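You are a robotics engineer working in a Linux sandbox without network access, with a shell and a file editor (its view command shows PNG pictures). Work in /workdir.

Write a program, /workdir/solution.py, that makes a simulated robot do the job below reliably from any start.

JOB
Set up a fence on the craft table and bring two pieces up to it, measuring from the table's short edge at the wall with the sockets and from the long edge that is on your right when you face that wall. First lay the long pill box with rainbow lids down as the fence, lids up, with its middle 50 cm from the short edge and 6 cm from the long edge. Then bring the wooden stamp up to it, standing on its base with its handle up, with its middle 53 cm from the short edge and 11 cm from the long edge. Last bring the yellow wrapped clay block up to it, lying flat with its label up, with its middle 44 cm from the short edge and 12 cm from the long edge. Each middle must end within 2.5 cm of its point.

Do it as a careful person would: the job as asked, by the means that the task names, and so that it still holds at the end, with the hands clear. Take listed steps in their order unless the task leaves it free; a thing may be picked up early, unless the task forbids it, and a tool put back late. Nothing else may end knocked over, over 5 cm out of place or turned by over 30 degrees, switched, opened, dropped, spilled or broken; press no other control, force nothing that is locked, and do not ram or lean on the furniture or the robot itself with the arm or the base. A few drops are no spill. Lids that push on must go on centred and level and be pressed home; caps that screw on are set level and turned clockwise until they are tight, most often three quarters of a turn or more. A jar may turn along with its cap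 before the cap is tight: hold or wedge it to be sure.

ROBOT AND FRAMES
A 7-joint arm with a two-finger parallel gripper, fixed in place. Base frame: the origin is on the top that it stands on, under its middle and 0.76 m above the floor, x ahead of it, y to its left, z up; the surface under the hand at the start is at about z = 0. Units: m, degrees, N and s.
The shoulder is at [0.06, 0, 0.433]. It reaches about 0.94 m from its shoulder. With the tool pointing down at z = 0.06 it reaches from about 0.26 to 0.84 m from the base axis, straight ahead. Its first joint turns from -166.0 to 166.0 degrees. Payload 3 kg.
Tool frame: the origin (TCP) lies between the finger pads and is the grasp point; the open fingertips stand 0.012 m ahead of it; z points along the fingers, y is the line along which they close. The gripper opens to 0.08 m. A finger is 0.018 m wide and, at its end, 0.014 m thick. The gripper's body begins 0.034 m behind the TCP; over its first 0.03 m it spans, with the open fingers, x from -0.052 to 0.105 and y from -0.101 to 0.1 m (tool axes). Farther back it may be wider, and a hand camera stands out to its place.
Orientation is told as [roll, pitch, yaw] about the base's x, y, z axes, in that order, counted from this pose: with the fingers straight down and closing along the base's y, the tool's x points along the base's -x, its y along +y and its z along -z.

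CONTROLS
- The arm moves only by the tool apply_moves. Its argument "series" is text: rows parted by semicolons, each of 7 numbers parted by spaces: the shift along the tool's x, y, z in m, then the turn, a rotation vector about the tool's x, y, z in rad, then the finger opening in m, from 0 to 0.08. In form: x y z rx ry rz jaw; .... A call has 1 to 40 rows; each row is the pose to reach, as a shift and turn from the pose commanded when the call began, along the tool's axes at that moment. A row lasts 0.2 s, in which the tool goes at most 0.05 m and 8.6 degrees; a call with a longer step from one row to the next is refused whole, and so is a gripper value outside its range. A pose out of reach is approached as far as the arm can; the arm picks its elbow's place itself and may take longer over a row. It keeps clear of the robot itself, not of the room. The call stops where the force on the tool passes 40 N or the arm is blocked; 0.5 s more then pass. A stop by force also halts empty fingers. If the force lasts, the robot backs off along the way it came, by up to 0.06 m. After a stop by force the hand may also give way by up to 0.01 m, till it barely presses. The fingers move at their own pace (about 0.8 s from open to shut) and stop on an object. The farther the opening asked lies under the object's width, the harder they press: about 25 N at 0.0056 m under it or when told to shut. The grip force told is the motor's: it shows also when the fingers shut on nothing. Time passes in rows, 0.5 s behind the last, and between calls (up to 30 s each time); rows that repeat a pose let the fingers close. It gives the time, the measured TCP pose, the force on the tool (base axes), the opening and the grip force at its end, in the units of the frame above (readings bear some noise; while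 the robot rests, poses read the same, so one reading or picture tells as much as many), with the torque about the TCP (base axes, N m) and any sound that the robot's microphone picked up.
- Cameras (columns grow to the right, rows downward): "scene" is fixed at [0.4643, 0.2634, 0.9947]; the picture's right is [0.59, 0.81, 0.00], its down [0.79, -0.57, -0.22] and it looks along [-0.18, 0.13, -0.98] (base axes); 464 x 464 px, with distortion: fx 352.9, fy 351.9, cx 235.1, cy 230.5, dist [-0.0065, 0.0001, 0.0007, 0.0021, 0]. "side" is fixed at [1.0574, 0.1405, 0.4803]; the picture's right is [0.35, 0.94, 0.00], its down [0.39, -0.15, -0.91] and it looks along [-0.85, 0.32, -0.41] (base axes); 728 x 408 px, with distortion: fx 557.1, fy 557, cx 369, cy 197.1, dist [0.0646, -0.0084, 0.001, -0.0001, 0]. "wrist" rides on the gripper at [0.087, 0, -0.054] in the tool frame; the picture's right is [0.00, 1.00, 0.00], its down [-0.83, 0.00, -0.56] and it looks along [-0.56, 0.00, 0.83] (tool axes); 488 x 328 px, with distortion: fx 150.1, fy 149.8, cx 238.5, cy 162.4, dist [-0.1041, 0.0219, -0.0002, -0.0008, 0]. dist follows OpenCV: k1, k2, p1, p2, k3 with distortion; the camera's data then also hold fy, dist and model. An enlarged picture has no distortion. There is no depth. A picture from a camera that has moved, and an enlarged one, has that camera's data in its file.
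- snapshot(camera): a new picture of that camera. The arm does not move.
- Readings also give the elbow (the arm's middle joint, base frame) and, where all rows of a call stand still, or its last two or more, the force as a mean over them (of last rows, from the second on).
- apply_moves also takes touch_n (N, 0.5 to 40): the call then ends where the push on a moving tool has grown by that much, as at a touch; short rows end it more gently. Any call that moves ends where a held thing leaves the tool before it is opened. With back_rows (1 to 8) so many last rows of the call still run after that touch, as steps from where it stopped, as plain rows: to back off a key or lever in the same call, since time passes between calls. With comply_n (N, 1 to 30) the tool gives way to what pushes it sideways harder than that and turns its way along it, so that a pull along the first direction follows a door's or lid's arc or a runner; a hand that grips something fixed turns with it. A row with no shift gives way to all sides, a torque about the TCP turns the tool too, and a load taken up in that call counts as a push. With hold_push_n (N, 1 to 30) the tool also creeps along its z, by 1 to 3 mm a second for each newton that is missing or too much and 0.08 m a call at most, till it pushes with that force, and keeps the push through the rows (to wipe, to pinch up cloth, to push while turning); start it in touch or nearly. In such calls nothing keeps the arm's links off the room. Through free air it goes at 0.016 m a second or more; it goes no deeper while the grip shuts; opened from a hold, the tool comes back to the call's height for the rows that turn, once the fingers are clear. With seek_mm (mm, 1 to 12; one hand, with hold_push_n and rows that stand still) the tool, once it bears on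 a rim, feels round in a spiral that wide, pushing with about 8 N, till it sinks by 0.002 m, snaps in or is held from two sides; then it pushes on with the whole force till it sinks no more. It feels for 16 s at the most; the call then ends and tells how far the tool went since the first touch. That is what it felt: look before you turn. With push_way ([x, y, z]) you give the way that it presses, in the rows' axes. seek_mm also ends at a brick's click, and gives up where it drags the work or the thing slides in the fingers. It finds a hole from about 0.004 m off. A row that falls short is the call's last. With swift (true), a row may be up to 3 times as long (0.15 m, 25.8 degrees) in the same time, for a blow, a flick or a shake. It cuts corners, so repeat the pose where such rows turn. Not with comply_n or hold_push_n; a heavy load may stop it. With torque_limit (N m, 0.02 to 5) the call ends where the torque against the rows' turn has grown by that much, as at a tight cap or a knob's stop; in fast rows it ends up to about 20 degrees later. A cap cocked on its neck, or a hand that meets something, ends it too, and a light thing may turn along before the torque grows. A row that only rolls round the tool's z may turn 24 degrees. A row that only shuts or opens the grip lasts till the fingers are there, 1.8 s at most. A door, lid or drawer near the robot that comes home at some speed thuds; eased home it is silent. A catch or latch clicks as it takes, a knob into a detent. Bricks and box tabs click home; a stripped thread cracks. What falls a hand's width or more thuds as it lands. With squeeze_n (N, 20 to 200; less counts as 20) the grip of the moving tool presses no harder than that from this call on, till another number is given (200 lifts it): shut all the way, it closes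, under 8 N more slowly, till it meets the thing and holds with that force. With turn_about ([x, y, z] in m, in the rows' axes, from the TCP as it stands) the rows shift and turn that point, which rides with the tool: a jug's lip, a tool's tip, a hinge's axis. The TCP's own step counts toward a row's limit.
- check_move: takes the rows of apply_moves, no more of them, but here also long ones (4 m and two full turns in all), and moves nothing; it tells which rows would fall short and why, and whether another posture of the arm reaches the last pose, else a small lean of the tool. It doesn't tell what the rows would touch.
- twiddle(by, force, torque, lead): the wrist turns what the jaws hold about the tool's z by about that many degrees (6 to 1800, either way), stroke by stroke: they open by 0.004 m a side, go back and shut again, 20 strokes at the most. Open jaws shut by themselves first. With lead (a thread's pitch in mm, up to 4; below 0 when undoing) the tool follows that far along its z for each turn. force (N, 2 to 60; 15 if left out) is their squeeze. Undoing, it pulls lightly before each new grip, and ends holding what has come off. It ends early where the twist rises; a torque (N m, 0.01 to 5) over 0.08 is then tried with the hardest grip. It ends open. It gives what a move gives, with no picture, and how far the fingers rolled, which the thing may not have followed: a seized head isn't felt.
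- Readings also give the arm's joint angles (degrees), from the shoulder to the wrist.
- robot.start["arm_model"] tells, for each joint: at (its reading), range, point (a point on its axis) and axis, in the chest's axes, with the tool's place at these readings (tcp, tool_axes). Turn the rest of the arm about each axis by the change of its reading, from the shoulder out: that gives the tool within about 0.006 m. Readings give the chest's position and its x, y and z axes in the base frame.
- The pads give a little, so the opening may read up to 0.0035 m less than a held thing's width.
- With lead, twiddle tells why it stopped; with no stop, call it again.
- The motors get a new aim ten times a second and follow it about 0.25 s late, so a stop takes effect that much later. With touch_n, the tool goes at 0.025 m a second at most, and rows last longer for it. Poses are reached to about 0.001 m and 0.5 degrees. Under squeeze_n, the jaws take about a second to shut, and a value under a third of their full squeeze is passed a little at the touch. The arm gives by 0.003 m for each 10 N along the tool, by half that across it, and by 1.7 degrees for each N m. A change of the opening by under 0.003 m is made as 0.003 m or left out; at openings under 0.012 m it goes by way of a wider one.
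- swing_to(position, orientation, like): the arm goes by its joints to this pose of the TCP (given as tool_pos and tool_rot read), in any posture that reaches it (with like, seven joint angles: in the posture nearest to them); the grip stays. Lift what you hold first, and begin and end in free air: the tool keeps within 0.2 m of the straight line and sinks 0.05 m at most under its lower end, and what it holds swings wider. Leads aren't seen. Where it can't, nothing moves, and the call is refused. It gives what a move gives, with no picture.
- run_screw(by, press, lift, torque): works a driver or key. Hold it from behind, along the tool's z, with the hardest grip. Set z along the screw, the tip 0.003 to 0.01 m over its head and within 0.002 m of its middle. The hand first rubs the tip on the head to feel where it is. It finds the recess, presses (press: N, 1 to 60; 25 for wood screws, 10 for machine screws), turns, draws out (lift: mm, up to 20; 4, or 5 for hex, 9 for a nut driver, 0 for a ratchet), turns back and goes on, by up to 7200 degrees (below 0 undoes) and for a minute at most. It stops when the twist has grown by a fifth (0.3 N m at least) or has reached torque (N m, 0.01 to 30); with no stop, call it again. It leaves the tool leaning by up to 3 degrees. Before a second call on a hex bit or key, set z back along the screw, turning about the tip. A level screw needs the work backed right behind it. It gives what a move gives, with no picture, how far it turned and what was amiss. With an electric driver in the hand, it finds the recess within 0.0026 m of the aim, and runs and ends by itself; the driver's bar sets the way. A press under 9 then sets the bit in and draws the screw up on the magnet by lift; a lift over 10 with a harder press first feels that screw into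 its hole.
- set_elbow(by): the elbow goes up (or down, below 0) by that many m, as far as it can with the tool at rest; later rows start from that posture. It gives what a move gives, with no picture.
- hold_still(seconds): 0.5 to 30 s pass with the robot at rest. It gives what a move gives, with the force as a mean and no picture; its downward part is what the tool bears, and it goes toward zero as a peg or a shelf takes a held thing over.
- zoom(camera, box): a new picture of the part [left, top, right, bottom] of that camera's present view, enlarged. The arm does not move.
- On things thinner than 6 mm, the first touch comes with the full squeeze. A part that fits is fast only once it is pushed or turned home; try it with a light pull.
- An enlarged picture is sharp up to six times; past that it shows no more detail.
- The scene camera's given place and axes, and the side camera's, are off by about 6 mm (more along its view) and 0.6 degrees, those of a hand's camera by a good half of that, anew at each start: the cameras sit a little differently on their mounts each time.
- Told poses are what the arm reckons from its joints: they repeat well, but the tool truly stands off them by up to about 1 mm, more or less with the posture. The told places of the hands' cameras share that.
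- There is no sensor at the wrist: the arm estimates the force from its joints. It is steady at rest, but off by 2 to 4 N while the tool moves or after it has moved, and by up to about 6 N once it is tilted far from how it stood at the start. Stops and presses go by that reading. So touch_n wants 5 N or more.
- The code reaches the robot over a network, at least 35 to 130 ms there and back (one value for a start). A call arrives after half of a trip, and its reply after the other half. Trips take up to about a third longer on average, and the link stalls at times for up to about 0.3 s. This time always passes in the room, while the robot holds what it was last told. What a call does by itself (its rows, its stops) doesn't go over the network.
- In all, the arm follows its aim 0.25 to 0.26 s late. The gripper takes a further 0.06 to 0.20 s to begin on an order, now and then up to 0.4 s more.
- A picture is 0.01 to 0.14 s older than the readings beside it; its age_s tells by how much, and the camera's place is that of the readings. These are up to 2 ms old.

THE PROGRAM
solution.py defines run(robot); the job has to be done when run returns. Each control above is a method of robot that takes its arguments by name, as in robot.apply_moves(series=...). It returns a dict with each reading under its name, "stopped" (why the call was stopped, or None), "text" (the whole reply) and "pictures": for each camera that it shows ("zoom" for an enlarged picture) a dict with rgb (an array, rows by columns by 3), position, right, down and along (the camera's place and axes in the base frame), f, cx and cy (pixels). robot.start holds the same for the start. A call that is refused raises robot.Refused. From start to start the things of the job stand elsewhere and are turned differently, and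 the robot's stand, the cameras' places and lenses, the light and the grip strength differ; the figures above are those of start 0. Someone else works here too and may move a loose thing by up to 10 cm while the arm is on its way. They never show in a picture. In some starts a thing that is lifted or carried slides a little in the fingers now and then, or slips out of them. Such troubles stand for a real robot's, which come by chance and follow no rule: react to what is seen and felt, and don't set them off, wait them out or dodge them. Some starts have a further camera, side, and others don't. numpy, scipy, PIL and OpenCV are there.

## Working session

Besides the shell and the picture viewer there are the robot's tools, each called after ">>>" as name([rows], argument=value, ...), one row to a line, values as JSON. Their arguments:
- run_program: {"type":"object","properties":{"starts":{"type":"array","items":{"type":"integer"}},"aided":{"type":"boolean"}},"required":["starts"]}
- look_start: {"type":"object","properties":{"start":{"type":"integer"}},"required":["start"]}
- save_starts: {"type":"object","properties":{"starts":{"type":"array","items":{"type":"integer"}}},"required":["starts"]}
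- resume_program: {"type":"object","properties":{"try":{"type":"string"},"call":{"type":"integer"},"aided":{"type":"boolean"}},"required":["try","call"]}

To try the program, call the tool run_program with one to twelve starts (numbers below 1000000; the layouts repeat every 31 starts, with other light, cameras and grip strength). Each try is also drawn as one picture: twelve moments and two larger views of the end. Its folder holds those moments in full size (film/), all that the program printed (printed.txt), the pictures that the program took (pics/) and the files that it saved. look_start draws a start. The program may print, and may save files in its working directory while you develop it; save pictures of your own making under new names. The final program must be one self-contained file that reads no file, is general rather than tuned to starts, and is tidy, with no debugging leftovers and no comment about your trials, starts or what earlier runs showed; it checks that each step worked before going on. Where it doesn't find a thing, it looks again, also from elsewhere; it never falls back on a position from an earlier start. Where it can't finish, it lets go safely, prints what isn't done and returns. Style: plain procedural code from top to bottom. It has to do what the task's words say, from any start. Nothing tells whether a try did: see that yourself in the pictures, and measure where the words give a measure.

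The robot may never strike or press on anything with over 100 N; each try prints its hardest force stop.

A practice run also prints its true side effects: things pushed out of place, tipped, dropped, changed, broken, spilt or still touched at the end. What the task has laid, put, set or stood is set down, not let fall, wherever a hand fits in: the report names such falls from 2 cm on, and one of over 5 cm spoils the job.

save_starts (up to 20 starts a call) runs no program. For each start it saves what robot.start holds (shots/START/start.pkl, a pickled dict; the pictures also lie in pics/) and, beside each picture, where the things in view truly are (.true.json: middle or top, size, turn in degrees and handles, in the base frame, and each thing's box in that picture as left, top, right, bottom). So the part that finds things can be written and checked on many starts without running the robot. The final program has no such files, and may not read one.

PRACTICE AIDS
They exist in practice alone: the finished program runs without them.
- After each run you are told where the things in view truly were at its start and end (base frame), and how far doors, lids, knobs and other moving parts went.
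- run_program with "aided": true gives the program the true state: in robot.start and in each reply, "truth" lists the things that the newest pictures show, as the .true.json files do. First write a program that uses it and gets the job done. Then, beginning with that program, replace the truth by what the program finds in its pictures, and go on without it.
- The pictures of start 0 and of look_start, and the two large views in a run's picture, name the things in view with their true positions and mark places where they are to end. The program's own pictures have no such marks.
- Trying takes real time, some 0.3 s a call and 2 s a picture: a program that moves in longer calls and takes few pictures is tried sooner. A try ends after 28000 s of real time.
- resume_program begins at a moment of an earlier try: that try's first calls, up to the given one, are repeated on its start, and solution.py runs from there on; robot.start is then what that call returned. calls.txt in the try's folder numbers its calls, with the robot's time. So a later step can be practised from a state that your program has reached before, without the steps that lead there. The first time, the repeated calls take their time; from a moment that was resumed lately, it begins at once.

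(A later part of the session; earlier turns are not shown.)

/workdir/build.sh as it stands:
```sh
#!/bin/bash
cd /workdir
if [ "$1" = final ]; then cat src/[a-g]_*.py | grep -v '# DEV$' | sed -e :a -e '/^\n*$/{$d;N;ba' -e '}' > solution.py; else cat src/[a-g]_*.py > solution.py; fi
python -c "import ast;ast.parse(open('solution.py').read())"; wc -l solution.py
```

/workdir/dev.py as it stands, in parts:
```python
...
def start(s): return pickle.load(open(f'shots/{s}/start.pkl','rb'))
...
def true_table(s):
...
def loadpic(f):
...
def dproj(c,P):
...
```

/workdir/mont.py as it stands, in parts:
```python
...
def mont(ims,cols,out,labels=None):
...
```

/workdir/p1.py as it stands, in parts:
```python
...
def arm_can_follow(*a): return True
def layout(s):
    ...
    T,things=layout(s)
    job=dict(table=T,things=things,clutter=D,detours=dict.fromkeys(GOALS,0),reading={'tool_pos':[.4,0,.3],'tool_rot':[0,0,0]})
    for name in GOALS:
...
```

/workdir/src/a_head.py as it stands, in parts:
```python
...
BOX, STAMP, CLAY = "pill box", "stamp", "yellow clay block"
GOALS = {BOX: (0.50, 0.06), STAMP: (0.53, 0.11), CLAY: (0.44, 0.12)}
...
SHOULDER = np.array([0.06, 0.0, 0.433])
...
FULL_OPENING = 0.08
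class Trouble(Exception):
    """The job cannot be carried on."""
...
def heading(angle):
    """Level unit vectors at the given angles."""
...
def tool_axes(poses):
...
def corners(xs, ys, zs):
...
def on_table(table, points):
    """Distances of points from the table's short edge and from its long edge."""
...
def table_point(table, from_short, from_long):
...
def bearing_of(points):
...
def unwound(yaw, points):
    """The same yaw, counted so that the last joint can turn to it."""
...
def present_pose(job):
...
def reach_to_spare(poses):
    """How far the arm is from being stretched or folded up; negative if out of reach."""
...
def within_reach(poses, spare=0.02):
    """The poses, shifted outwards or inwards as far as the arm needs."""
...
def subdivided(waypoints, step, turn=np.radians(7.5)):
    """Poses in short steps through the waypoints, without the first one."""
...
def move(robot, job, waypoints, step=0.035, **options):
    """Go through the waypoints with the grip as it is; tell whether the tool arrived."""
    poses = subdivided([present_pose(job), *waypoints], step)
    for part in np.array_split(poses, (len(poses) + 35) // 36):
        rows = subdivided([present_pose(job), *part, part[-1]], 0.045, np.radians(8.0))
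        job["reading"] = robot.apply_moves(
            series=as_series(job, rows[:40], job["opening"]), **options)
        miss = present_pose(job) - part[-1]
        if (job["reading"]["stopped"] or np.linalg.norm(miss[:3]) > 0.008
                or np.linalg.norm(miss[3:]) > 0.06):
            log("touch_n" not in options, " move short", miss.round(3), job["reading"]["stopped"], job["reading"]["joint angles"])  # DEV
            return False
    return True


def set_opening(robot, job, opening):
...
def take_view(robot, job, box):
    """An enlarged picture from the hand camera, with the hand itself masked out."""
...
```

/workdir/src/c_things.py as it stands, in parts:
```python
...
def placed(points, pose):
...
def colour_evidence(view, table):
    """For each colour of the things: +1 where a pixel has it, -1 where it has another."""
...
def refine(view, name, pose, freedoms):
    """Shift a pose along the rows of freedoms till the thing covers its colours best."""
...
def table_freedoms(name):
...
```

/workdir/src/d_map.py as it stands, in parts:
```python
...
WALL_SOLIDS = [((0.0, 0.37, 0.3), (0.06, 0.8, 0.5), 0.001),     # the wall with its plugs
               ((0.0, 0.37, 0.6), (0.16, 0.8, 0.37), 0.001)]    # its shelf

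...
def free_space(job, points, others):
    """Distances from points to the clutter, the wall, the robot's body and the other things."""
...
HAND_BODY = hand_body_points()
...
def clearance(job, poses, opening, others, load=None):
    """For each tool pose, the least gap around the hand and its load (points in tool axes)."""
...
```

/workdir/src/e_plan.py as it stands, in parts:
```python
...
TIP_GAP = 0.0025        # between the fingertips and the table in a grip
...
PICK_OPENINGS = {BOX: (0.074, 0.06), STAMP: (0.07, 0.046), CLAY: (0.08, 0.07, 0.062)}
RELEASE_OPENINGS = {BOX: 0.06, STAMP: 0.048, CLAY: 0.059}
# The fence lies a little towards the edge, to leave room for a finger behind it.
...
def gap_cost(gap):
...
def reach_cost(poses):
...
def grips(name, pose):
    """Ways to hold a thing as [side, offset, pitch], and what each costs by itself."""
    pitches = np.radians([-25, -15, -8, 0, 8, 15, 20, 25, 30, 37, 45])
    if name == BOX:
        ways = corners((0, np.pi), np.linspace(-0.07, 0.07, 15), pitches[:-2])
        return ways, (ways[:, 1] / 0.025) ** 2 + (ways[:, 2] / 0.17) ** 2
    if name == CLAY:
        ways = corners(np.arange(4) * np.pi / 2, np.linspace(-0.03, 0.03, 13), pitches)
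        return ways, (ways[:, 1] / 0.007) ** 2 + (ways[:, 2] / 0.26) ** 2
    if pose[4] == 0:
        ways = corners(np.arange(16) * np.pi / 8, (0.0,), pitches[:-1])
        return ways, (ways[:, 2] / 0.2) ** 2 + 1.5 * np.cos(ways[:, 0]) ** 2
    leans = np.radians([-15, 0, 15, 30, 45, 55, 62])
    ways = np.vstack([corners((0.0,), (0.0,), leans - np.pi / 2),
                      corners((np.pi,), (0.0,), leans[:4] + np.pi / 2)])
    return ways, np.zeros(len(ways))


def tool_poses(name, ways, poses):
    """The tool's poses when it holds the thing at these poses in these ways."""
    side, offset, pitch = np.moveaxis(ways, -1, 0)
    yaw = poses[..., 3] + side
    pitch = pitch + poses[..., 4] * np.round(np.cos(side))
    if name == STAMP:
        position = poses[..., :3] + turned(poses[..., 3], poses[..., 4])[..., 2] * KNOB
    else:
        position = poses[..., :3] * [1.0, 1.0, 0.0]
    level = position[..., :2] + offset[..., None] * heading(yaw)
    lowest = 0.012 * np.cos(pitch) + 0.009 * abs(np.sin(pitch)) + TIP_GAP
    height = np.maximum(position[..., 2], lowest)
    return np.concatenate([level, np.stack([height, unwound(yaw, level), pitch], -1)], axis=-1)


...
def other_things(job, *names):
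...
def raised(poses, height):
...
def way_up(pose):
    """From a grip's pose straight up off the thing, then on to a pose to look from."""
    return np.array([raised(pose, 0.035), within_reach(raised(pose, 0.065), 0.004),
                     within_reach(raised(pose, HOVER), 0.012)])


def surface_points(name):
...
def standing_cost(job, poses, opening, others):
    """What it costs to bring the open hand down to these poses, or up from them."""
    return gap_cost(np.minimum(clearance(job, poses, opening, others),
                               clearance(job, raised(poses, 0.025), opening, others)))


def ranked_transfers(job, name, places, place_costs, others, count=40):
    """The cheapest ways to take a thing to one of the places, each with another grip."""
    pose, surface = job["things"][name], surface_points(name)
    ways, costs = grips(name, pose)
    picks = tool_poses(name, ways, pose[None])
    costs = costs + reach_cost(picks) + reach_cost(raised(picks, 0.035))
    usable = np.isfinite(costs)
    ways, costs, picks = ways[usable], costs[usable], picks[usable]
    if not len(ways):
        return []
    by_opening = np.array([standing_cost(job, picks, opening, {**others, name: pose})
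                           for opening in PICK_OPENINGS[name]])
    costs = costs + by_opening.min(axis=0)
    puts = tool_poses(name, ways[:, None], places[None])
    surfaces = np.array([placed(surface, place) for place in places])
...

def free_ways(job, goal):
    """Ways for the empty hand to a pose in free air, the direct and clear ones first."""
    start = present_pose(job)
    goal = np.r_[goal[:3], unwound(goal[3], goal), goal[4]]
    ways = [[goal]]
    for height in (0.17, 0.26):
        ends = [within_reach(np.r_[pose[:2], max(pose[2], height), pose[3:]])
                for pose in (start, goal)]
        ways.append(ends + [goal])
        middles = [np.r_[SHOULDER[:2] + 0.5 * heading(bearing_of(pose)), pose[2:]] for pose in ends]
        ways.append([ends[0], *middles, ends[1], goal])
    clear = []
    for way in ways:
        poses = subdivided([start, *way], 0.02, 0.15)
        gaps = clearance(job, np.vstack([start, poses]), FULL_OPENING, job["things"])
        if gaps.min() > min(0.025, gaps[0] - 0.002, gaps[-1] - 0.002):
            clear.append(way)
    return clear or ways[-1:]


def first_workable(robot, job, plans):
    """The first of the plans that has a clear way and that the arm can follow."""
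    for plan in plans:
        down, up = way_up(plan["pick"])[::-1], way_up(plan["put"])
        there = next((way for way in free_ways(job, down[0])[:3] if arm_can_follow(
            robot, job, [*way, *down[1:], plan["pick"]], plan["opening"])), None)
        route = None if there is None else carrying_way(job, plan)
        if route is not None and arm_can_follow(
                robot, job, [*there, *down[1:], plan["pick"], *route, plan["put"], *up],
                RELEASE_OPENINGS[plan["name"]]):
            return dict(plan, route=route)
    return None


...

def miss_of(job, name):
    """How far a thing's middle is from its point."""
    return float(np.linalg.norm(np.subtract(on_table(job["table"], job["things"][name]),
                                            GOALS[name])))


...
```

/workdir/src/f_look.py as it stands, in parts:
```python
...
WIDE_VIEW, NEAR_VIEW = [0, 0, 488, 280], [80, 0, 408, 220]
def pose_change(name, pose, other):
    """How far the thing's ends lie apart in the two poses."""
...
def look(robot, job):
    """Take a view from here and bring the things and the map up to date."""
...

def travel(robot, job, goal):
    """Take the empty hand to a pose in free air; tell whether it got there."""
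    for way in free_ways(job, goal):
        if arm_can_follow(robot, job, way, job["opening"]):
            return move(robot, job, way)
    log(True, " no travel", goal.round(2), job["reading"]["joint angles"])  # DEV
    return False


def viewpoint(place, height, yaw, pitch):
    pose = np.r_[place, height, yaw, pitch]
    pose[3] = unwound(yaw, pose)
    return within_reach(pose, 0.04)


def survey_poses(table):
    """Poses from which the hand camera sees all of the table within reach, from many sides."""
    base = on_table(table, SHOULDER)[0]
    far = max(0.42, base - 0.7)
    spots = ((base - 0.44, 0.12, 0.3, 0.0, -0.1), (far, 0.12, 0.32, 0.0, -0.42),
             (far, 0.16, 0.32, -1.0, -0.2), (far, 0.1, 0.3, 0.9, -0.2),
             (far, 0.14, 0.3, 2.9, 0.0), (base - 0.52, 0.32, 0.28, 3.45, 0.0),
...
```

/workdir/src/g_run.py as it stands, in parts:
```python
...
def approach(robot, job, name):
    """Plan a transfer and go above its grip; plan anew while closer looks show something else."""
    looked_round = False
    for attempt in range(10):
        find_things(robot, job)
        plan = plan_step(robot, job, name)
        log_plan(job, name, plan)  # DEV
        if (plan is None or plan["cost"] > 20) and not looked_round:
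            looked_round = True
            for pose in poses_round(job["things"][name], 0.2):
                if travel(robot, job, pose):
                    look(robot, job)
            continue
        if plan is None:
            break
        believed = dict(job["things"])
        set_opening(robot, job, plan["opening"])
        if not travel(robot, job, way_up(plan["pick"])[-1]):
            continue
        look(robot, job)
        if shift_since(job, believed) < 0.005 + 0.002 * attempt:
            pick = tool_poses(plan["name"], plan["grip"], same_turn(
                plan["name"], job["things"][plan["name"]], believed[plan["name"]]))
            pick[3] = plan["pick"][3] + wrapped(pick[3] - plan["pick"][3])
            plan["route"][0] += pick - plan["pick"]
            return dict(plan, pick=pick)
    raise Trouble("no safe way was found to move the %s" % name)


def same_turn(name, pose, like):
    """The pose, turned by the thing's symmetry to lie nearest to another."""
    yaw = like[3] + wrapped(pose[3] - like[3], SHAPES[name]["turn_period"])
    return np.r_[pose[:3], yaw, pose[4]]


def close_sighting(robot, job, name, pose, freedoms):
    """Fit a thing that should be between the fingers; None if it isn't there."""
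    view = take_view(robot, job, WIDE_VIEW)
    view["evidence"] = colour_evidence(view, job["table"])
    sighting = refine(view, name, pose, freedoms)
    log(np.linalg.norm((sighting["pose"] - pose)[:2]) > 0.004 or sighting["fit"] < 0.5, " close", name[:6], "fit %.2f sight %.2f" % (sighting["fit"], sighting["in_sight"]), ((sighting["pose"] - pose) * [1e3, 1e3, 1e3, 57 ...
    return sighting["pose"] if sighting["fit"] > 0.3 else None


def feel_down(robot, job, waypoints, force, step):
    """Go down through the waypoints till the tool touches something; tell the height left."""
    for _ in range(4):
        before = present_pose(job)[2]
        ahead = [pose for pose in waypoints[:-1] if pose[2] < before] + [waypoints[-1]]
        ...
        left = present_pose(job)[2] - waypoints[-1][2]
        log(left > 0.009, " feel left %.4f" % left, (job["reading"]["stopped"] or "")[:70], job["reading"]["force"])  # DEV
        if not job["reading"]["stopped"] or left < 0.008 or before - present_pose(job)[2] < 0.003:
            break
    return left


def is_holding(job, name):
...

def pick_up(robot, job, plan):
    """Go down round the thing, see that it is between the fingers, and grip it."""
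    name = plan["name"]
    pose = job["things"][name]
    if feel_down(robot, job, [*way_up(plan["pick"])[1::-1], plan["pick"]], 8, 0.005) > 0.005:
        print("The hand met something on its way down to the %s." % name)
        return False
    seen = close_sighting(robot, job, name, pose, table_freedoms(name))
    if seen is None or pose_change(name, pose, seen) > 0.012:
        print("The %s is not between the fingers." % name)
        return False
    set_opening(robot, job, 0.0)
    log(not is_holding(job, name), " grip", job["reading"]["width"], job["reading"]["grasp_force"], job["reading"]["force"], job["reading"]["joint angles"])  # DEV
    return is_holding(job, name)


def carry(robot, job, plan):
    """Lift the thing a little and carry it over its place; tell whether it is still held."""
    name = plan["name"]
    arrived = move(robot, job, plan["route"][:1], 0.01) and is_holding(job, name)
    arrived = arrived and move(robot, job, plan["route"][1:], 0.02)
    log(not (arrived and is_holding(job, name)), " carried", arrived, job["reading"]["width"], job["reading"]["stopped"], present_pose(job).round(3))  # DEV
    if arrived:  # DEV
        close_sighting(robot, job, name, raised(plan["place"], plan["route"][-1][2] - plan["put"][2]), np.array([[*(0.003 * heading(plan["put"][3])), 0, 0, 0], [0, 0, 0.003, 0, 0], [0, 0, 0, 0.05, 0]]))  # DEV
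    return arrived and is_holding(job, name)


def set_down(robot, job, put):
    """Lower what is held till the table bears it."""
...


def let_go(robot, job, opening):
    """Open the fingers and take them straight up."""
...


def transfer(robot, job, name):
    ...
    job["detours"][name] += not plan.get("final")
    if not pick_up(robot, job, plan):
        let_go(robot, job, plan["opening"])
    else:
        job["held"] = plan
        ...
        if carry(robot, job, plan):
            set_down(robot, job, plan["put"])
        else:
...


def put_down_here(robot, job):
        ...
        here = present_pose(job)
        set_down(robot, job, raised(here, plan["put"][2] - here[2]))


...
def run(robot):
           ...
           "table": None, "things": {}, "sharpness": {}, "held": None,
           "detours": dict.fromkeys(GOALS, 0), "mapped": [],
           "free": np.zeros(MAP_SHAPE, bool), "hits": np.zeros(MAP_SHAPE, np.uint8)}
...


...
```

View /workdir/runs/008_start6/film.png

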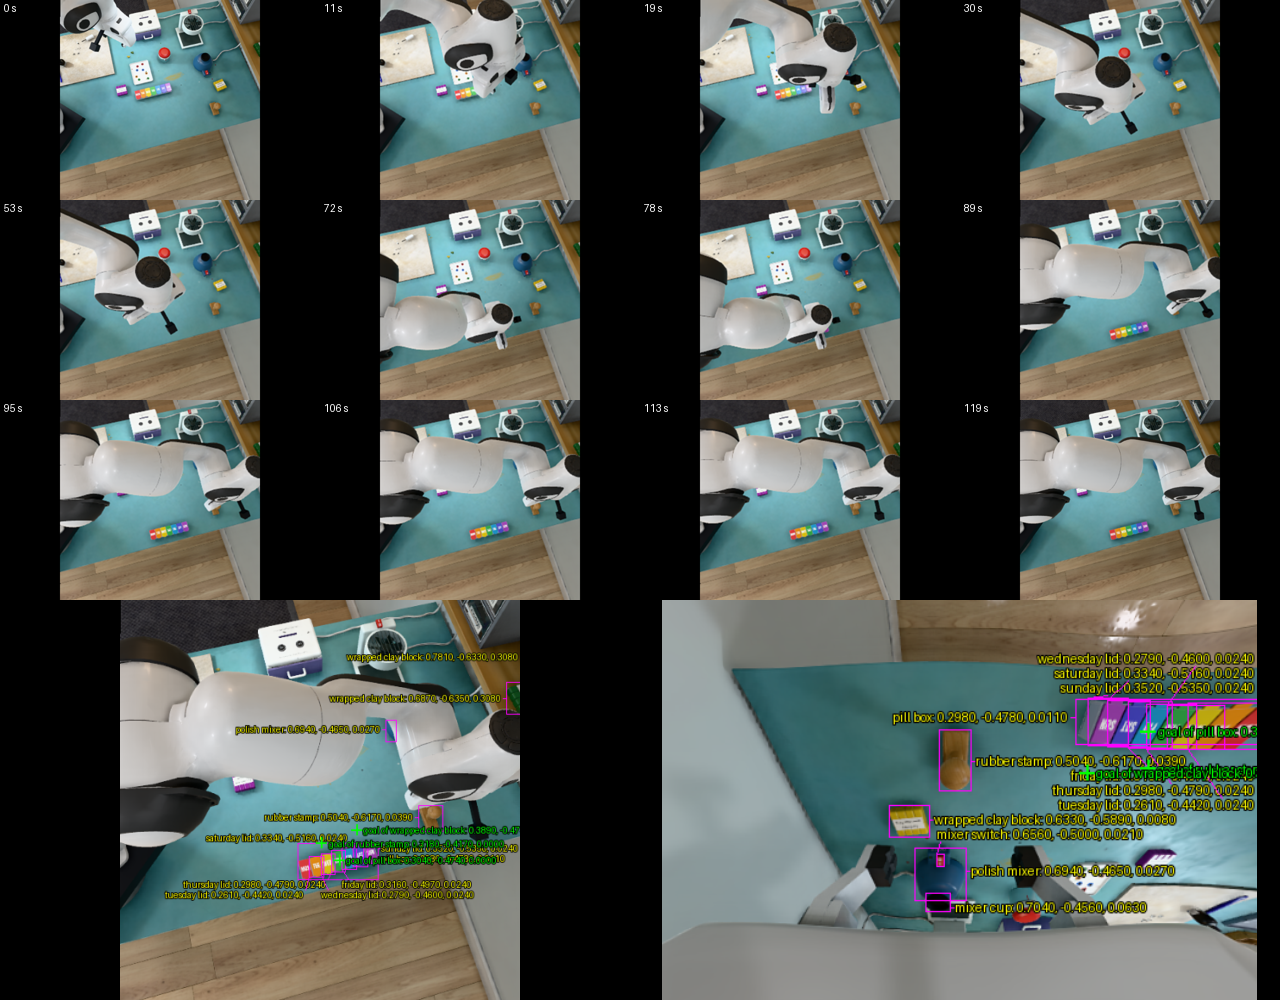

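```bash
cd /workdir; python - <<'E'
from dev import *
for f in ('a_head','b_table','c_things','d_map','e_plan'): exec(open(f'src/{f}.py').read())
j=pickle.load(open(sorted(glob.glob('runs/008_start6/job*.pkl'))[-1],'rb'))
tt=true_table(6); T=np.r_[tt[0],tt[1]]
p=present_pose(j); print(p,on_table(T,p),j['reading']['force'])
W=HAND_BODY@tool_axes(p).T+p[:3]; u,v=on_table(T,W); o=np.argsort(u)[:6]; print(np.c_[u,v,W[:,2]][o].round(3))
ims=[]
a=T[2]; ex=np.r_[-heading(a),0]; ey=np.r_[heading(a+np.pi/2),0]
for s in range(20):
    tt=true_table(s)
    if tt is None: continue
    for cam in ('side','scene'):
        f=f'shots/{s}/pics/000_{cam}.png'
        if not glob.glob(f): continue
        c=loadpic(f); Ts=np.r_[tt[0],tt[1]]
        P=np.array([[*table_point(Ts,0.16,v),0.29] for v in (0.05,0.3)])
        x,y=dproj(c,P); h,w=c['rgb'].shape[:2]
        if ((x>20)&(x<w-20)&(y>20)&(y<h-20)).all(): print(s,cam,np.round(on_table(Ts,c['position']),2),c['position'][2])
E
```

```text
[ 0.506      -0.6141      0.1674      0.78888882  0.00872665] (np.float64(0.2580809134687411), np.float64(0.10335003281455278)) [1.0, 1.3, -1.6]
[[0.157 0.076 0.278]
 [0.157 0.078 0.256]
 [0.157 0.081 0.236]
 [0.157 0.083 0.218]
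 [0.157 0.085 0.202]
 [0.157 0.104 0.201]]
5 side [ 1.14 -0.76] 0.426
6 side [ 1.01 -0.26] 0.4638
14 side [ 0.27 -0.69] 0.442
15 side [0.75 1.26] 0.5388
17 side [0.23 0.84] 0.3238
```

```bash
cd /workdir; python - <<'E'
from dev import *
for f in ('a_head',): exec(open(f'src/{f}.py').read())
ims=[]
for s in (14,17):
    tt=true_table(s); T=np.r_[tt[0],tt[1]]; c=loadpic(f'shots/{s}/pics/000_side.png')
    im=np.ascontiguousarray(c['rgb'][...,::-1]).copy(); im=cv2.resize(im,None,fx=2,fy=2,interpolation=cv2.INTER_CUBIC)
    for (u,z,col) in ((0.16,0.30,(0,0,255)),(0.16,0.278,(0,255,255)),(0,0,(255,0,0))):
        P=np.array([[*table_point(T,u,v),z] for v in np.linspace(-0.1,0.7,33)]); x,y=dproj(c,P)
        for a,b in zip(x,y): cv2.circle(im,(int(a*2),int(b*2)),2,col,-1)
    x,y=dproj(c,np.array([[*table_point(T,0.12,0.2),0.2]])); x0=int(np.clip(x[0]*2-330,0,im.shape[1]-660)); 
    ims.append(im[:700,x0:x0+660])
mont(ims,2,'viz/a.png')
E
```

```text
(no output)
```

View /workdir/viz/a.png

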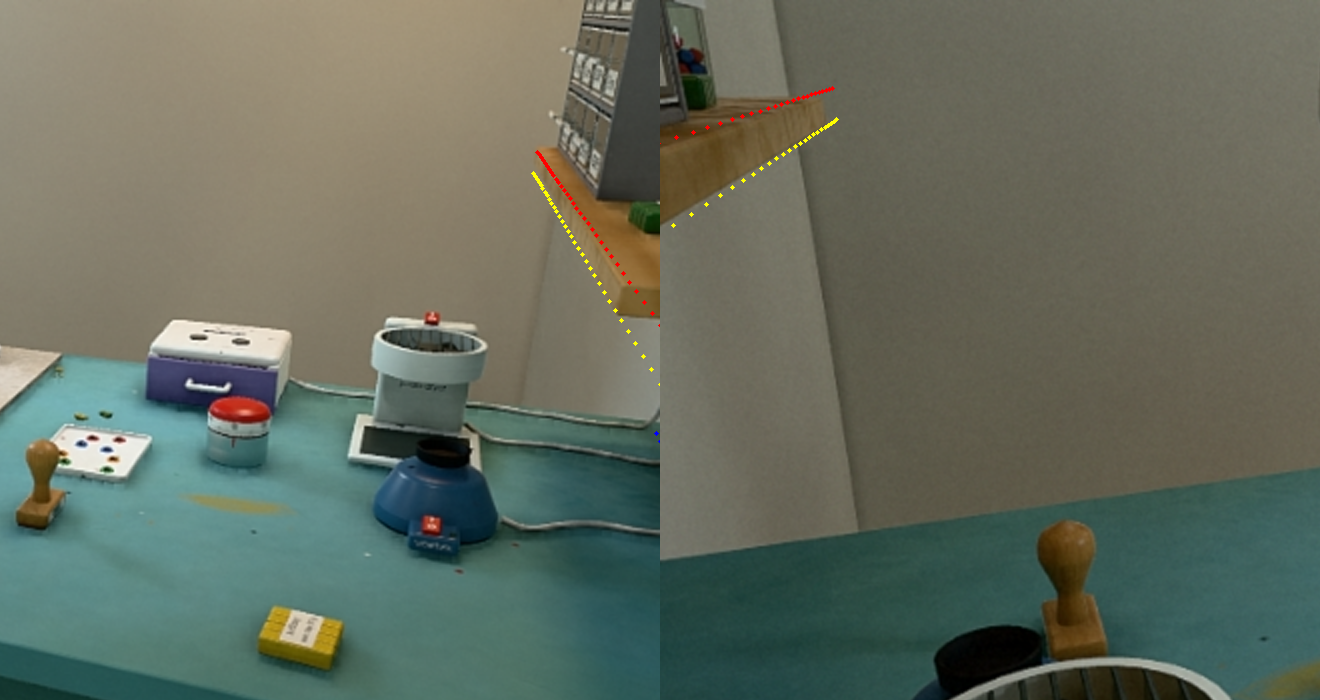

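```bash
cd /workdir; sed -n '36,52p' runs/008_start0/calls.txt | tr '\n' ';'; cat src/a_head.py > solution.py; cat >> solution.py <<'E'

def log(*a): pass
def run(robot):
    job = {"reading": robot.start, "opening": 0.0, "mounting": np.zeros(6)}
    print(robot.start["text"][:300])
    job["reading"]=robot.hold_still(seconds=0.5)
    robot.zoom(camera="wrist", box=[100,60,380,280])
    for o in (0.046,0.06):
        print(set_opening(robot, job, o), job["reading"]["force"], job["reading"]["tool_pos"])
        robot.zoom(camera="wrist", box=[100,60,380,280])
    move(robot,job,[present_pose(job)+[0,0,0.012,0,0]],0.012)
    robot.zoom(camera="wrist", box=[100,60,380,280])
E
```

```text
36 62.5 s zoom;37 70.1 s apply_moves;38 70.2 s zoom;39 72.6 s apply_moves;40 74.0 s apply_moves;41 79.6 s apply_moves;42 79.7 s zoom;43 81.7 s apply_moves;44 83.3 s apply_moves;45 84.7 s apply_moves;46 85.7 s apply_moves;47 87.1 s apply_moves;48 88.5 s apply_moves;49 88.6 s zoom;50 92.9 s check_move;51 93.3 s check_move;52 94.3 s apply_moves;
```

>>> resume_program(try="008_start0", call=45)

```text
start 0: the program ran to its end; ended at 89 s after 8 calls; force stops 0; side effects: sorter/thu is still touched; picture: runs/009_start0/film.png
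truly, at the start (base frame, m): pill box middle [0.229, 0.257, 0.011], turned 45.0 degrees; craft table top [0.149, 0.488, 0.0], turned 45.0 degrees; rubber stamp middle [0.279, 0.52, 0.039], turned 135.0 degrees; wrapped clay block middle [0.445, 0.595, 0.008], turned 146.0 degrees; wrapped clay block middle [0.199, 0.453, 0.008], turned 45.0 degrees; sunday lid middle [0.285, 0.312, 0.024], turned to -0.0 degrees (shut 0.0, open 125.0); saturday lid middle [0.267, 0.293, 0.024], turned to -0.0 degrees (shut 0.0, open 125.0); friday lid middle [0.248, 0.275, 0.024], turned to -0.0 degrees (shut 0.0, open 125.0); thursday lid middle [0.23, 0.257, 0.024], turned to -0.0 degrees (shut 0.0, open 125.0); wednesday lid middle [0.211, 0.238, 0.024], turned to -0.0 degrees (shut 0.0, open 125.0); tuesday lid middle [0.193, 0.22, 0.024], turned to -0.0 degrees (shut 0.0, open 125.0); nail polish bottle middle [-0.038, 0.534, 0.031], turned 21.0 degrees; clay modelling tool middle [-0.035, 0.493, 0.012], turned -38.0 degrees; monday lid middle [0.175, 0.202, 0.024], turned to -0.0 degrees (shut 0.0, open 125.0); ceramic work tile middle [0.014, 0.626, 0.004], turned 45.0 degrees; glass eye middle [0.335, 0.67, 0.006], turned 125.0 degrees
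truly, at the end (base frame, m): pill box middle [0.621, 0.508, 0.011], turned 46.0 degrees; craft table top [0.149, 0.488, 0.0], turned 45.0 degrees; rubber stamp middle [0.279, 0.52, 0.039], turned 135.0 degrees; wrapped clay block middle [0.445, 0.595, 0.008], turned 146.0 degrees; thursday lid middle [0.622, 0.507, 0.024], turned to 0.0 degrees (shut 0.0, open 125.0); wednesday lid middle [0.603, 0.488, 0.024], turned to -0.0 degrees (shut 0.0, open 125.0); friday lid middle [0.64, 0.526, 0.024], turned to -0.0 degrees (shut 0.0, open 125.0); tuesday lid middle [0.585, 0.47, 0.024], turned to -0.0 degrees (shut 0.0, open 125.0); saturday lid middle [0.658, 0.544, 0.024], turned to -0.0 degrees (shut 0.0, open 125.0); monday lid middle [0.567, 0.451, 0.024], turned to -0.0 degrees (shut 0.0, open 125.0); sunday lid middle [0.676, 0.563, 0.024], turned to -0.0 degrees (shut 0.0, open 125.0); glass eye middle [0.392, 0.692, 0.006], turned 85.0 degrees; glass eye middle [0.356, 0.662, 0.006], turned 45.0 degrees; glass eye middle [0.37, 0.712, 0.006], turned 165.0 degrees; glass eye middle [0.335, 0.67, 0.006], turned 125.0 degrees; finished eye tray middle [0.343, 0.703, 0.005], turned 45.0 degrees
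truly, parts that move: sunday lid turns from 0 (shut) to 125 (open) degrees: -0 at the start, -0 to -0 on the way, -0 at the end; saturday lid turns from 0 (shut) to 125 (open) degrees: -0 at the start, -0 to -0 on the way, -0 at the end; friday lid turns from 0 (shut) to 125 (open) degrees: -0 at the start, -0 to -0 on the way, -0 at the end; thursday lid turns from 0 (shut) to 125 (open) degrees: -0 at the start, -0 to 0.4 on the way, 0 at the end; wednesday lid turns from 0 (shut) to 125 (open) degrees: -0 at the start, -0 to -0 on the way, -0 at the end; tuesday lid turns from 0 (shut) to 125 (open) degrees: -0 at the start, -0 to -0 on the way, -0 at the end; monday lid turns from 0 (shut) to 125 (open) degrees: -0 at the start, -0 to -0 on the way, -0 at the end; dial turns from 0 (shut) to 355 (open) degrees: 0 at the start, 0 to 0 on the way, 0 at the end
clock: 84.7
tool_pos: [0.6154, 0.5103, 0.0183]
tool_rot: [0.0, 0.2, -135.1]
force: [0.4, 0.0, 1.2]
torque: [-0.01, 0.07, 0.0]
width: 0.0418
grasp_force: 25.0
joint angles: [28.6, 80.4, 24.6, 54.2, -31.9, 50.8, -170.6]
elbow: [0.328, 0.1849, 0.412]
joints allow a turn about the tool's z of: [310.0, -
0.0457 [0.0, 0.3, 0.4] [0.6153, 0.5105, 0.0182]
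0.0598 [0.3, 0.2, 0.6] [0.6153, 0.5105, 0.0181]
```

```bash
cd /workdir; python mont.py viz/a.png 2 $(ls runs/009_start0/pics/*zoom.png)
```

```text
(no output)
```

View /workdir/viz/a.png

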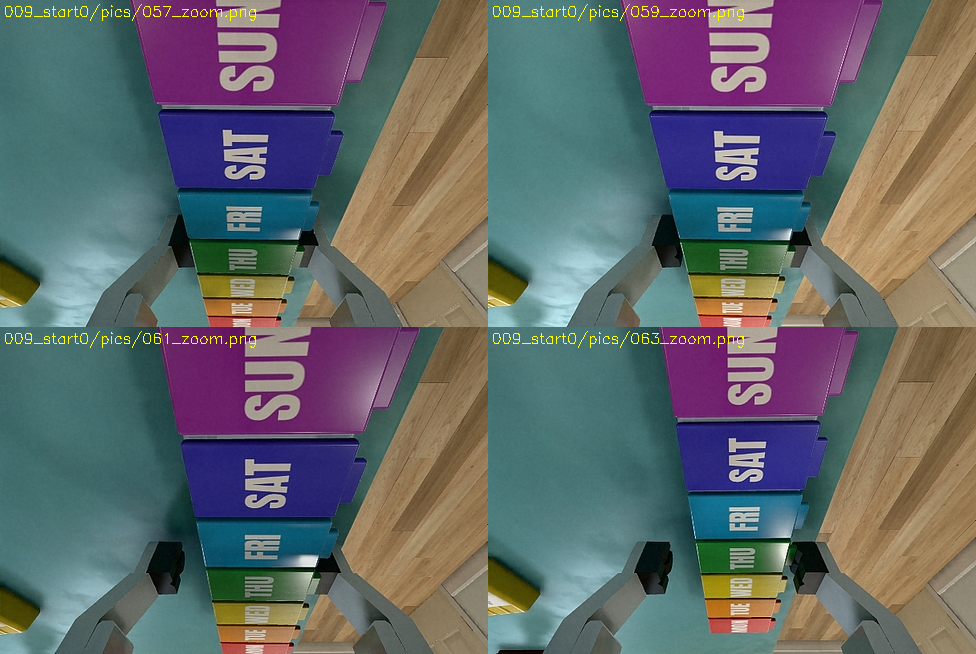

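```bash
cd /workdir; cat src/a_head.py > solution.py; cat >> solution.py <<'E'

def log(*a): pass
def run(robot):
    job = {"reading": robot.start, "opening": 0.0, "mounting": np.zeros(6)}
    set_opening(robot, job, 0.0455)
    p=present_pose(job); p[2]=0.0135
    print(move(robot,job,[p],0.002,touch_n=6), job["reading"]["force"], job["reading"]["tool_pos"])
    robot.zoom(camera="wrist", box=[100,60,380,280])
    print(set_opening(robot, job, 0.066), job["reading"]["force"], job["reading"]["tool_pos"])
    robot.zoom(camera="wrist", box=[100,60,380,280])
    move(robot,job,[present_pose(job)+[0,0,0.04,0,0]],0.012)
E
```

```text
(no output)
```

>>> resume_program(try="008_start0", call=45)

```text
start 0: the program ran to its end; ended at 91 s after 6 calls; force stops 0; side effects: none; picture: runs/010_start0/film.png
truly, at the start (base frame, m): pill box middle [0.229, 0.257, 0.011], turned 45.0 degrees; craft table top [0.149, 0.488, 0.0], turned 45.0 degrees; rubber stamp middle [0.279, 0.52, 0.039], turned 135.0 degrees; wrapped clay block middle [0.445, 0.595, 0.008], turned 146.0 degrees; wrapped clay block middle [0.199, 0.453, 0.008], turned 45.0 degrees; sunday lid middle [0.285, 0.312, 0.024], turned to -0.0 degrees (shut 0.0, open 125.0); saturday lid middle [0.267, 0.293, 0.024], turned to -0.0 degrees (shut 0.0, open 125.0); friday lid middle [0.248, 0.275, 0.024], turned to -0.0 degrees (shut 0.0, open 125.0); thursday lid middle [0.23, 0.257, 0.024], turned to -0.0 degrees (shut 0.0, open 125.0); wednesday lid middle [0.211, 0.238, 0.024], turned to -0.0 degrees (shut 0.0, open 125.0); tuesday lid middle [0.193, 0.22, 0.024], turned to -0.0 degrees (shut 0.0, open 125.0); nail polish bottle middle [-0.038, 0.534, 0.031], turned 21.0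 degrees; clay modelling tool middle [-0.035, 0.493, 0.012], turned -38.0 degrees; monday lid middle [0.175, 0.202, 0.024], turned to -0.0 degrees (shut 0.0, open 125.0); ceramic work tile middle [0.014, 0.626, 0.004], turned 45.0 degrees; glass eye middle [0.335, 0.67, 0.006], turned 125.0 degrees
truly, at the end (base frame, m): pill box middle [0.618, 0.511, 0.011], turned 45.0 degrees; craft table top [0.149, 0.488, 0.0], turned 45.0 degrees; rubber stamp middle [0.279, 0.52, 0.039], turned 135.0 degrees; wrapped clay block middle [0.445, 0.595, 0.008], turned 146.0 degrees; thursday lid middle [0.619, 0.51, 0.024], turned to -0.0 degrees (shut 0.0, open 125.0); wednesday lid middle [0.601, 0.492, 0.024], turned to -0.0 degrees (shut 0.0, open 125.0); friday lid middle [0.637, 0.529, 0.024], turned to -0.0 degrees (shut 0.0, open 125.0); tuesday lid middle [0.583, 0.473, 0.024], turned to -0.0 degrees (shut 0.0, open 125.0); saturday lid middle [0.656, 0.547, 0.024], turned to -0.0 degrees (shut 0.0, open 125.0); monday lid middle [0.564, 0.455, 0.024], turned to -0.0 degrees (shut 0.0, open 125.0); sunday lid middle [0.674, 0.566, 0.024], turned to -0.0 degrees (shut 0.0, open 125.0); glass eye middle [0.356, 0.662, 0.006], turned 45.0 degrees; glass eye middle [0.335, 0.67, 0.006], turned 125.0 degrees; finished eye tray middle [0.343, 0.703, 0.005], turned 45.0 degrees; mixer switch middle [0.641, 0.868, 0.021], turned to -12.0 degrees (shut -12.0, open 12.0); dial middle [0.403, 0.841, 0.048], turned to 0.0 degrees (shut 0.0, open 355.0)
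truly, parts that move: sunday lid turns from 0 (shut) to 125 (open) degrees: -0 at the start, -0 to -0 on the way, -0 at the end; saturday lid turns from 0 (shut) to 125 (open) degrees: -0 at the start, -0 to -0 on the way, -0 at the end; friday lid turns from 0 (shut) to 125 (open) degrees: -0 at the start, -0 to -0 on the way, -0 at the end; thursday lid turns from 0 (shut) to 125 (open) degrees: -0 at the start, -0 to 0.4 on the way, -0 at the end; wednesday lid turns from 0 (shut) to 125 (open) degrees: -0 at the start, -0 to -0 on the way, -0 at the end; tuesday lid turns from 0 (shut) to 125 (open) degrees: -0 at the start, -0 to -0 on the way, -0 at the end; monday lid turns from 0 (shut) to 125 (open) degrees: -0 at the start, -0 to -0 on the way, -0 at the end; mixer switch turns from -12 (shut) to 12 (open) degrees: -12 at the start, -12 to -12 on the way, -12 at the end
True [0.1, 0.9, 1.3] [0.6156, 0.5105, 0.0138]
0.0659 [-0.2, 0.8, 1.4] [0.6156, 0.5105, 0.0138]
```

```bash
cd /workdir; cat > ed.py <<'E'
def sub(f,a,b):
    f='/workdir/src/'+[n for n in __import__('os').listdir('/workdir/src') if n.startswith(f+'_')][0]
    s=open(f).read(); assert s.count(a)==1,(f,a,s.count(a)); open(f,'w').write(s.replace(a,b))
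def cut(f,start,end,new):
    f='/workdir/src/'+[n for n in __import__('os').listdir('/workdir/src') if n.startswith(f+'_')][0]
    s=open(f).read(); i=s.index(start); j=s.index(end,i+1) if end else len(s); open(f,'w').write(s[:i]+new+s[j:])
E
python - <<'E'
from ed import *
sub('d','''               ((0.0, 0.37, 0.6), (0.16, 0.8, 0.37), 0.001)]    # its shelf''','''               ((0.0, 0.37, 0.6), (0.172, 0.8, 0.334), 0.001)]  # its shelf, with a margin''')
sub('e','''    return gap_cost(np.minimum(clearance(job, poses, opening, others),
                               clearance(job, raised(poses, 0.025), opening, others)))
''','''    return gap_cost(np.minimum(clearance(job, poses, opening, others),
                               clearance(job, way_up(poses)[-1], opening, others) - 0.005))
''')
sub('e','''raised(pose, 0.035), within_reach(raised(pose, 0.065), 0.004),''','''raised(pose, 0.04), within_reach(raised(pose, 0.065), 0.004),''')
sub('e','''reach_cost(raised(picks, 0.035))
''','''reach_cost(raised(picks, 0.04))
    for failed in job["failed"]:
        costs += 15 * (np.linalg.norm((picks - failed) * [1, 1, 1, 0.04, 0.04], axis=1) < 0.014)
''')
sub('e','''        return ways, (ways[:, 1] / 0.007) ** 2''','''        ways = ways[abs(ways[:, 1]) < 0.0205 + 0.016 * np.sin(ways[:, 2] * np.sign(ways[:, 1]))]
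        return ways, (ways[:, 1] / 0.007) ** 2''')
cut('e','def free_ways','def first_workable','''def free_ways(job, goal):
    """The clear ways for the empty hand to a pose in free air, the most direct one first."""
    start = present_pose(job)
    goal = np.r_[goal[:3], unwound(goal[3], goal), goal[4]]
    ways = [[goal]]
    for height in (0.0, 0.17, 0.26):
        ends = [within_reach(np.r_[pose[:2], max(pose[2], height), pose[3:]])
                for pose in (start, goal)]
        inward = [np.r_[SHOULDER[:2] + 0.55 * heading(bearing_of(pose)), pose[2:]] for pose in ends]
        ways += [[*ends, goal], [ends[0], *inward, ends[1], goal], [*inward, goal]]
    clear = []
    for way in ways:
        poses = np.vstack([start, subdivided([start, *way], 0.02, 0.15)])
        gaps = clearance(job, poses, job["opening"], job["things"])
        wanted = np.minimum(0.025, np.minimum(gaps[0] + 0.003 * np.arange(-1, len(gaps) - 1),
                                              gaps[-1] + 0.003 * np.arange(len(gaps) - 2, -2, -1)))
        if gaps[-1] > 0.003 and (gaps > wanted).all():
            clear.append(way)
    return clear


''')
sub('e','''for way in free_ways(job, down[0])[:3] if''','''for way in free_ways(job, down[0])[:4] if''')
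cut('f','def travel','def viewpoint','''def travel(robot, job, goal):
    """Take the empty hand to a pose in free air; tell whether it got there."""
    start = present_pose(job)
    way = next((way for way in free_ways(job, goal)
                if arm_can_follow(robot, job, way, job["opening"])), None)
    if way is None:
        log(True, " no travel", goal.round(2), job["reading"]["joint angles"])  # DEV
        return False
    if move(robot, job, way):
        return True
    if job["reading"]["stopped"]:
        poses = np.vstack([start, subdivided([start, *way], 0.02, 0.15)])
        reached = np.linalg.norm((poses - present_pose(job)) * [1, 1, 1, 0.1, 0.1], axis=1).argmin()
        move(robot, job, poses[max(reached - 4, 0):max(reached, 1)][::-1], 0.02)
        job["bumps"] += 1
        if job["bumps"] > 1:
            raise Trouble("the arm keeps meeting something that it does not see")
    return False


''')
sub('g','''        if not travel(robot, job, way_up(plan["pick"])[-1]):
''','''        if not travel(robot, job, way_up(plan["pick"])[-1]):
            job["failed"].append(plan["pick"])
''')
cut('g','def close_sighting','def feel_down','''def is_still_there(robot, job, name, within):
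    """Whether a picture from close by shows the thing where it is believed to be."""
    pose = job["things"][name]
    view = take_view(robot, job, WIDE_VIEW)
    view["evidence"] = colour_evidence(view, job["table"])
    sighting = refine(view, name, pose, table_freedoms(name))
    log(pose_change(name, pose, sighting["pose"]) > 0.004 or sighting["fit"] < 0.5, " close", name[:6], "z %.3f fit %.2f sight %.2f" % (present_pose(job)[2], sighting["fit"], sighting["in_sight"]), ((sighting["pose"] - pose) * [1e3, 1e3, 1e3, 57, 57]).round(1))  # DEV
    return sighting["fit"] > 0.3 and pose_change(name, pose, sighting["pose"]) < within


''')
cut('g','def pick_up','def set_down','''def pick_up(robot, job, plan):
    """Go down round the thing, seeing on the way that it is still there, and grip it."""
    name = plan["name"]
    for waypoints, within in ((way_up(plan["pick"])[1::-1], 0.008), ([plan["pick"]], 0.012)):
        if feel_down(robot, job, waypoints, 8, 0.005) > 0.005:
            print("The hand met something on its way down to the %s." % name)
            return False
        if not is_still_there(robot, job, name, within):
            print("The %s is not under the fingers." % name)
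            return False
    set_opening(robot, job, 0.0)
    log(not is_holding(job, name), " grip", job["reading"]["width"], job["reading"]["grasp_force"], job["reading"]["force"], job["reading"]["joint angles"])  # DEV
    return is_holding(job, name)


def carry(robot, job, plan):
    """Lift the thing a little and carry it over its place; tell whether it is still held."""
    name = plan["name"]
    arrived = move(robot, job, plan["route"][:1], 0.01) and is_holding(job, name)
    arrived = arrived and move(robot, job, plan["route"][1:], 0.02)
    log(not (arrived and is_holding(job, name)), " carried", arrived, job["reading"]["width"], present_pose(job).round(3))  # DEV
    return arrived and is_holding(job, name)


''')
cut('g','def set_down','def let_go','''def set_down(robot, job, name, put):
    """Lower what is held till the table bears it."""
    if feel_down(robot, job, [raised(put, 0.008)], 6, 0.005) < 0.003:
        feel_down(robot, job, [raised(put, -0.005)], 6, 0.002)
    if name == BOX and present_pose(job)[2] > put[2]:
        # A box that has slid down hangs on a pad by a lid's tab: unhook it before opening.
        set_opening(robot, job, job["reading"]["width"] + 0.004)
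        move(robot, job, [raised(put, -0.001)], 0.002, touch_n=6)


''')
sub('g','''set_down(robot, job, plan["put"])''','''set_down(robot, job, name, plan["put"])''')
sub('g','''set_down(robot, job, raised(here''','''set_down(robot, job, plan["name"], raised(here''')
sub('g','''    if not pick_up(robot, job, plan):
''','''    if not pick_up(robot, job, plan):
        job["failed"].append(plan["pick"])
''')
sub('g','''"mapped": [],''','''"failed": [], "bumps": 0, "mapped": [],''')
sub('g','''log(left > 0.009,''','''log(left > 0.014,''')
sub('e','''RELEASE_OPENINGS = {BOX: 0.06,''','''RELEASE_OPENINGS = {BOX: 0.066,''')
sub('a','''log("touch_n" not in options, " move short", miss.round(3), job["reading"]["stopped"], job["reading"]["joint angles"])''','''"touch_n" in options or log(True, " move short", miss.round(3), (job["reading"]["stopped"] or "")[:60], job["reading"]["joint angles"])''')
E
sed -i "s/detours=dict.fromkeys(GOALS,0),/detours=dict.fromkeys(GOALS,0),failed=[],opening=.08,/" p1.py; ./build.sh
cat > p2.py <<'E'
from p1 import *
T,things=layout(1)
job=dict(table=T,things=things,clutter=D,detours=dict.fromkeys(GOALS,0),failed=[],opening=.08,reading={'tool_pos':[.4,0,.3],'tool_rot':[0,0,0]})
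pose=things[CLAY]; ways,c=grips(CLAY,pose); picks=tool_poses(CLAY,ways,pose[None]); sp=reach_to_spare(picks)
for i in np.argsort(-sp)[:6]: print(np.degrees(ways[i,[0,2]]),ways[i,1],sp[i].round(4),picks[i].round(3),clearance(job,picks[i:i+1],.08,things).round(4))
E
python p2.py
```

```text
1346 solution.py
[ 90. -25.] -0.024999999999999998 -0.013 [ 0.876  0.209  0.017  0.733 -0.436] [0.014]
[ 90. -25.] -0.019999999999999997 -0.0171 [ 0.88   0.213  0.017  0.733 -0.436] [0.014]
[ 90. -25.] -0.015 -0.0211 [ 0.884  0.216  0.017  0.733 -0.436] [0.014]
[ 90. -25.] -0.009999999999999998 -0.0252 [ 0.888  0.219  0.017  0.733 -0.436] [0.0098]
[ 90. -25.] -0.0049999999999999975 -0.0293 [ 0.891  0.223  0.017  0.733 -0.436] [0.0051]
[ 90. -15.] -0.019999999999999997 -0.0332 [ 0.88   0.213  0.016  0.733 -0.262] [0.014]
```

```bash
cd /workdir; python - <<'E'
from ed import *
sub('e','''    lowest = 0.012 * np.cos(pitch) + 0.009 * abs(np.sin(pitch)) + TIP_GAP
    height = np.maximum(position[..., 2], lowest)
''','''    height = np.maximum(position[..., 2], tip_depth(pitch) + TIP_GAP)
''')
sub('e','''def tool_poses(''','''def tip_depth(pitch):
    """How far the fingertips reach below the TCP."""
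    return 0.012 * np.cos(pitch) + 0.009 * abs(np.sin(pitch))


def tool_poses(''')
sub('e','''def miss_of(''','''def plan_drag(robot, job):
    """Where the shut fingertips start and end that slide the clay into the open; or None."""
    clay, others = job["things"][CLAY], other_things(job, CLAY)
    bearing = bearing_of(clay)
    inset, turn, pitch = corners((0.0, 0.008, 0.014, 0.02), np.radians(np.arange(-90, 200, 22.5)),
                                 np.radians([-30, -15, 0, 15, 30, 40])).T
    starts = np.c_[clay[:2] - np.outer(inset, heading(bearing)), 2 * clay[2] + tip_depth(pitch),
                   bearing + turn, pitch]
    start_costs = (reach_cost(raised(starts, -0.003)) + standing_cost(job, starts, 0.0, others)
                   + (inset / 0.007) ** 2 + (pitch / 0.4) ** 2)
    length, way, _ = corners((0.05, 0.07, 0.09), np.radians(np.arange(0, 360, 20)), (0.0,)).T
    shifts = np.c_[length[:, None] * heading(way), np.zeros((len(way), 3))]
    surface = placed(surface_points(CLAY), clay)
    parts = np.linspace(0.2, 1.0, 5)
    gaps = np.array([free_space(job, surface + part * shifts[:, None, :3], others).min(axis=1)
                     for part in parts])
    ends = clay + shifts
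    shift_costs = (gap_cost(gaps.min(axis=0)) + 150 * np.maximum(0.09 - gaps[-1], 0)
                   + 200 * np.maximum(np.linalg.norm(ends[:, :2] - SHOULDER[:2], axis=1) - 0.74, 0)
                   + 900 * np.maximum(0.07 - on_table(job["table"], ends)[1], 0) + 20 * length)
    options = []
    for first, second in itertools.product(np.argsort(start_costs)[:20], np.argsort(shift_costs)[:8]):
        poses = starts[first] + parts[:, None] * shifts[second]
        cost = (start_costs[first] + shift_costs[second] + reach_cost(poses).max()
                + standing_cost(job, poses, 0.0, others).max())
        options.append((cost, starts[first], poses[-1]))
    for cost, start, end in sorted(options, key=lambda option: option[0])[:30]:
        down = way_up(start)[::-1]
        if cost < 90 and any(arm_can_follow(robot, job, [*way, *down[1:], start, end], 0.0)
                             for way in free_ways(job, down[0])[:4]):
            log(True, "drag c%.0f" % cost, np.round(on_table(job["table"], start), 3), np.round(on_table(job["table"], end), 3), np.degrees(start[3:] - [job["table"][2], 0]).round())  # DEV
            return start, end
    return None


def miss_of(''')
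sub('g','''        if plan is None:
            break
''','''        if (plan is None or plan["cost"] > 30) and name == CLAY and drag_clay(robot, job):
            continue
        if plan is None:
            break
''')
sub('g','''def same_turn(''','''def drag_clay(robot, job):
    """Slide the clay to where it can be gripped; tell whether that was tried."""
    drag = plan_drag(robot, job) if job["drags"] < 3 else None
    if drag is None:
        return False
    job["drags"] += 1
    start, end = drag
    set_opening(robot, job, 0.0)
    if travel(robot, job, way_up(start)[-1]):
        left = feel_down(robot, job, way_up(start)[1::-1], 8, 0.005)
        if left < 0.005 and is_still_there(robot, job, CLAY, 0.008):
            left = feel_down(robot, job, [raised(start, -0.005)], 6, 0.002)
            if job["reading"]["stopped"] and left < 0.009:
                press = raised(present_pose(job), -0.002)
                move(robot, job, [press, press + end - start], 0.005)
                log(True, " dragged", job["reading"]["force"], left)  # DEV
        let_go(robot, job, 0.0)
    set_opening(robot, job, FULL_OPENING)
    job["sharpness"][CLAY] = 0.0
    look(robot, job)
    return True


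def same_turn(''')
sub('g','''"bumps": 0,''','''"bumps": 0, "drags": 0,''')
E
./build.sh
```

```text
1410 solution.py
```

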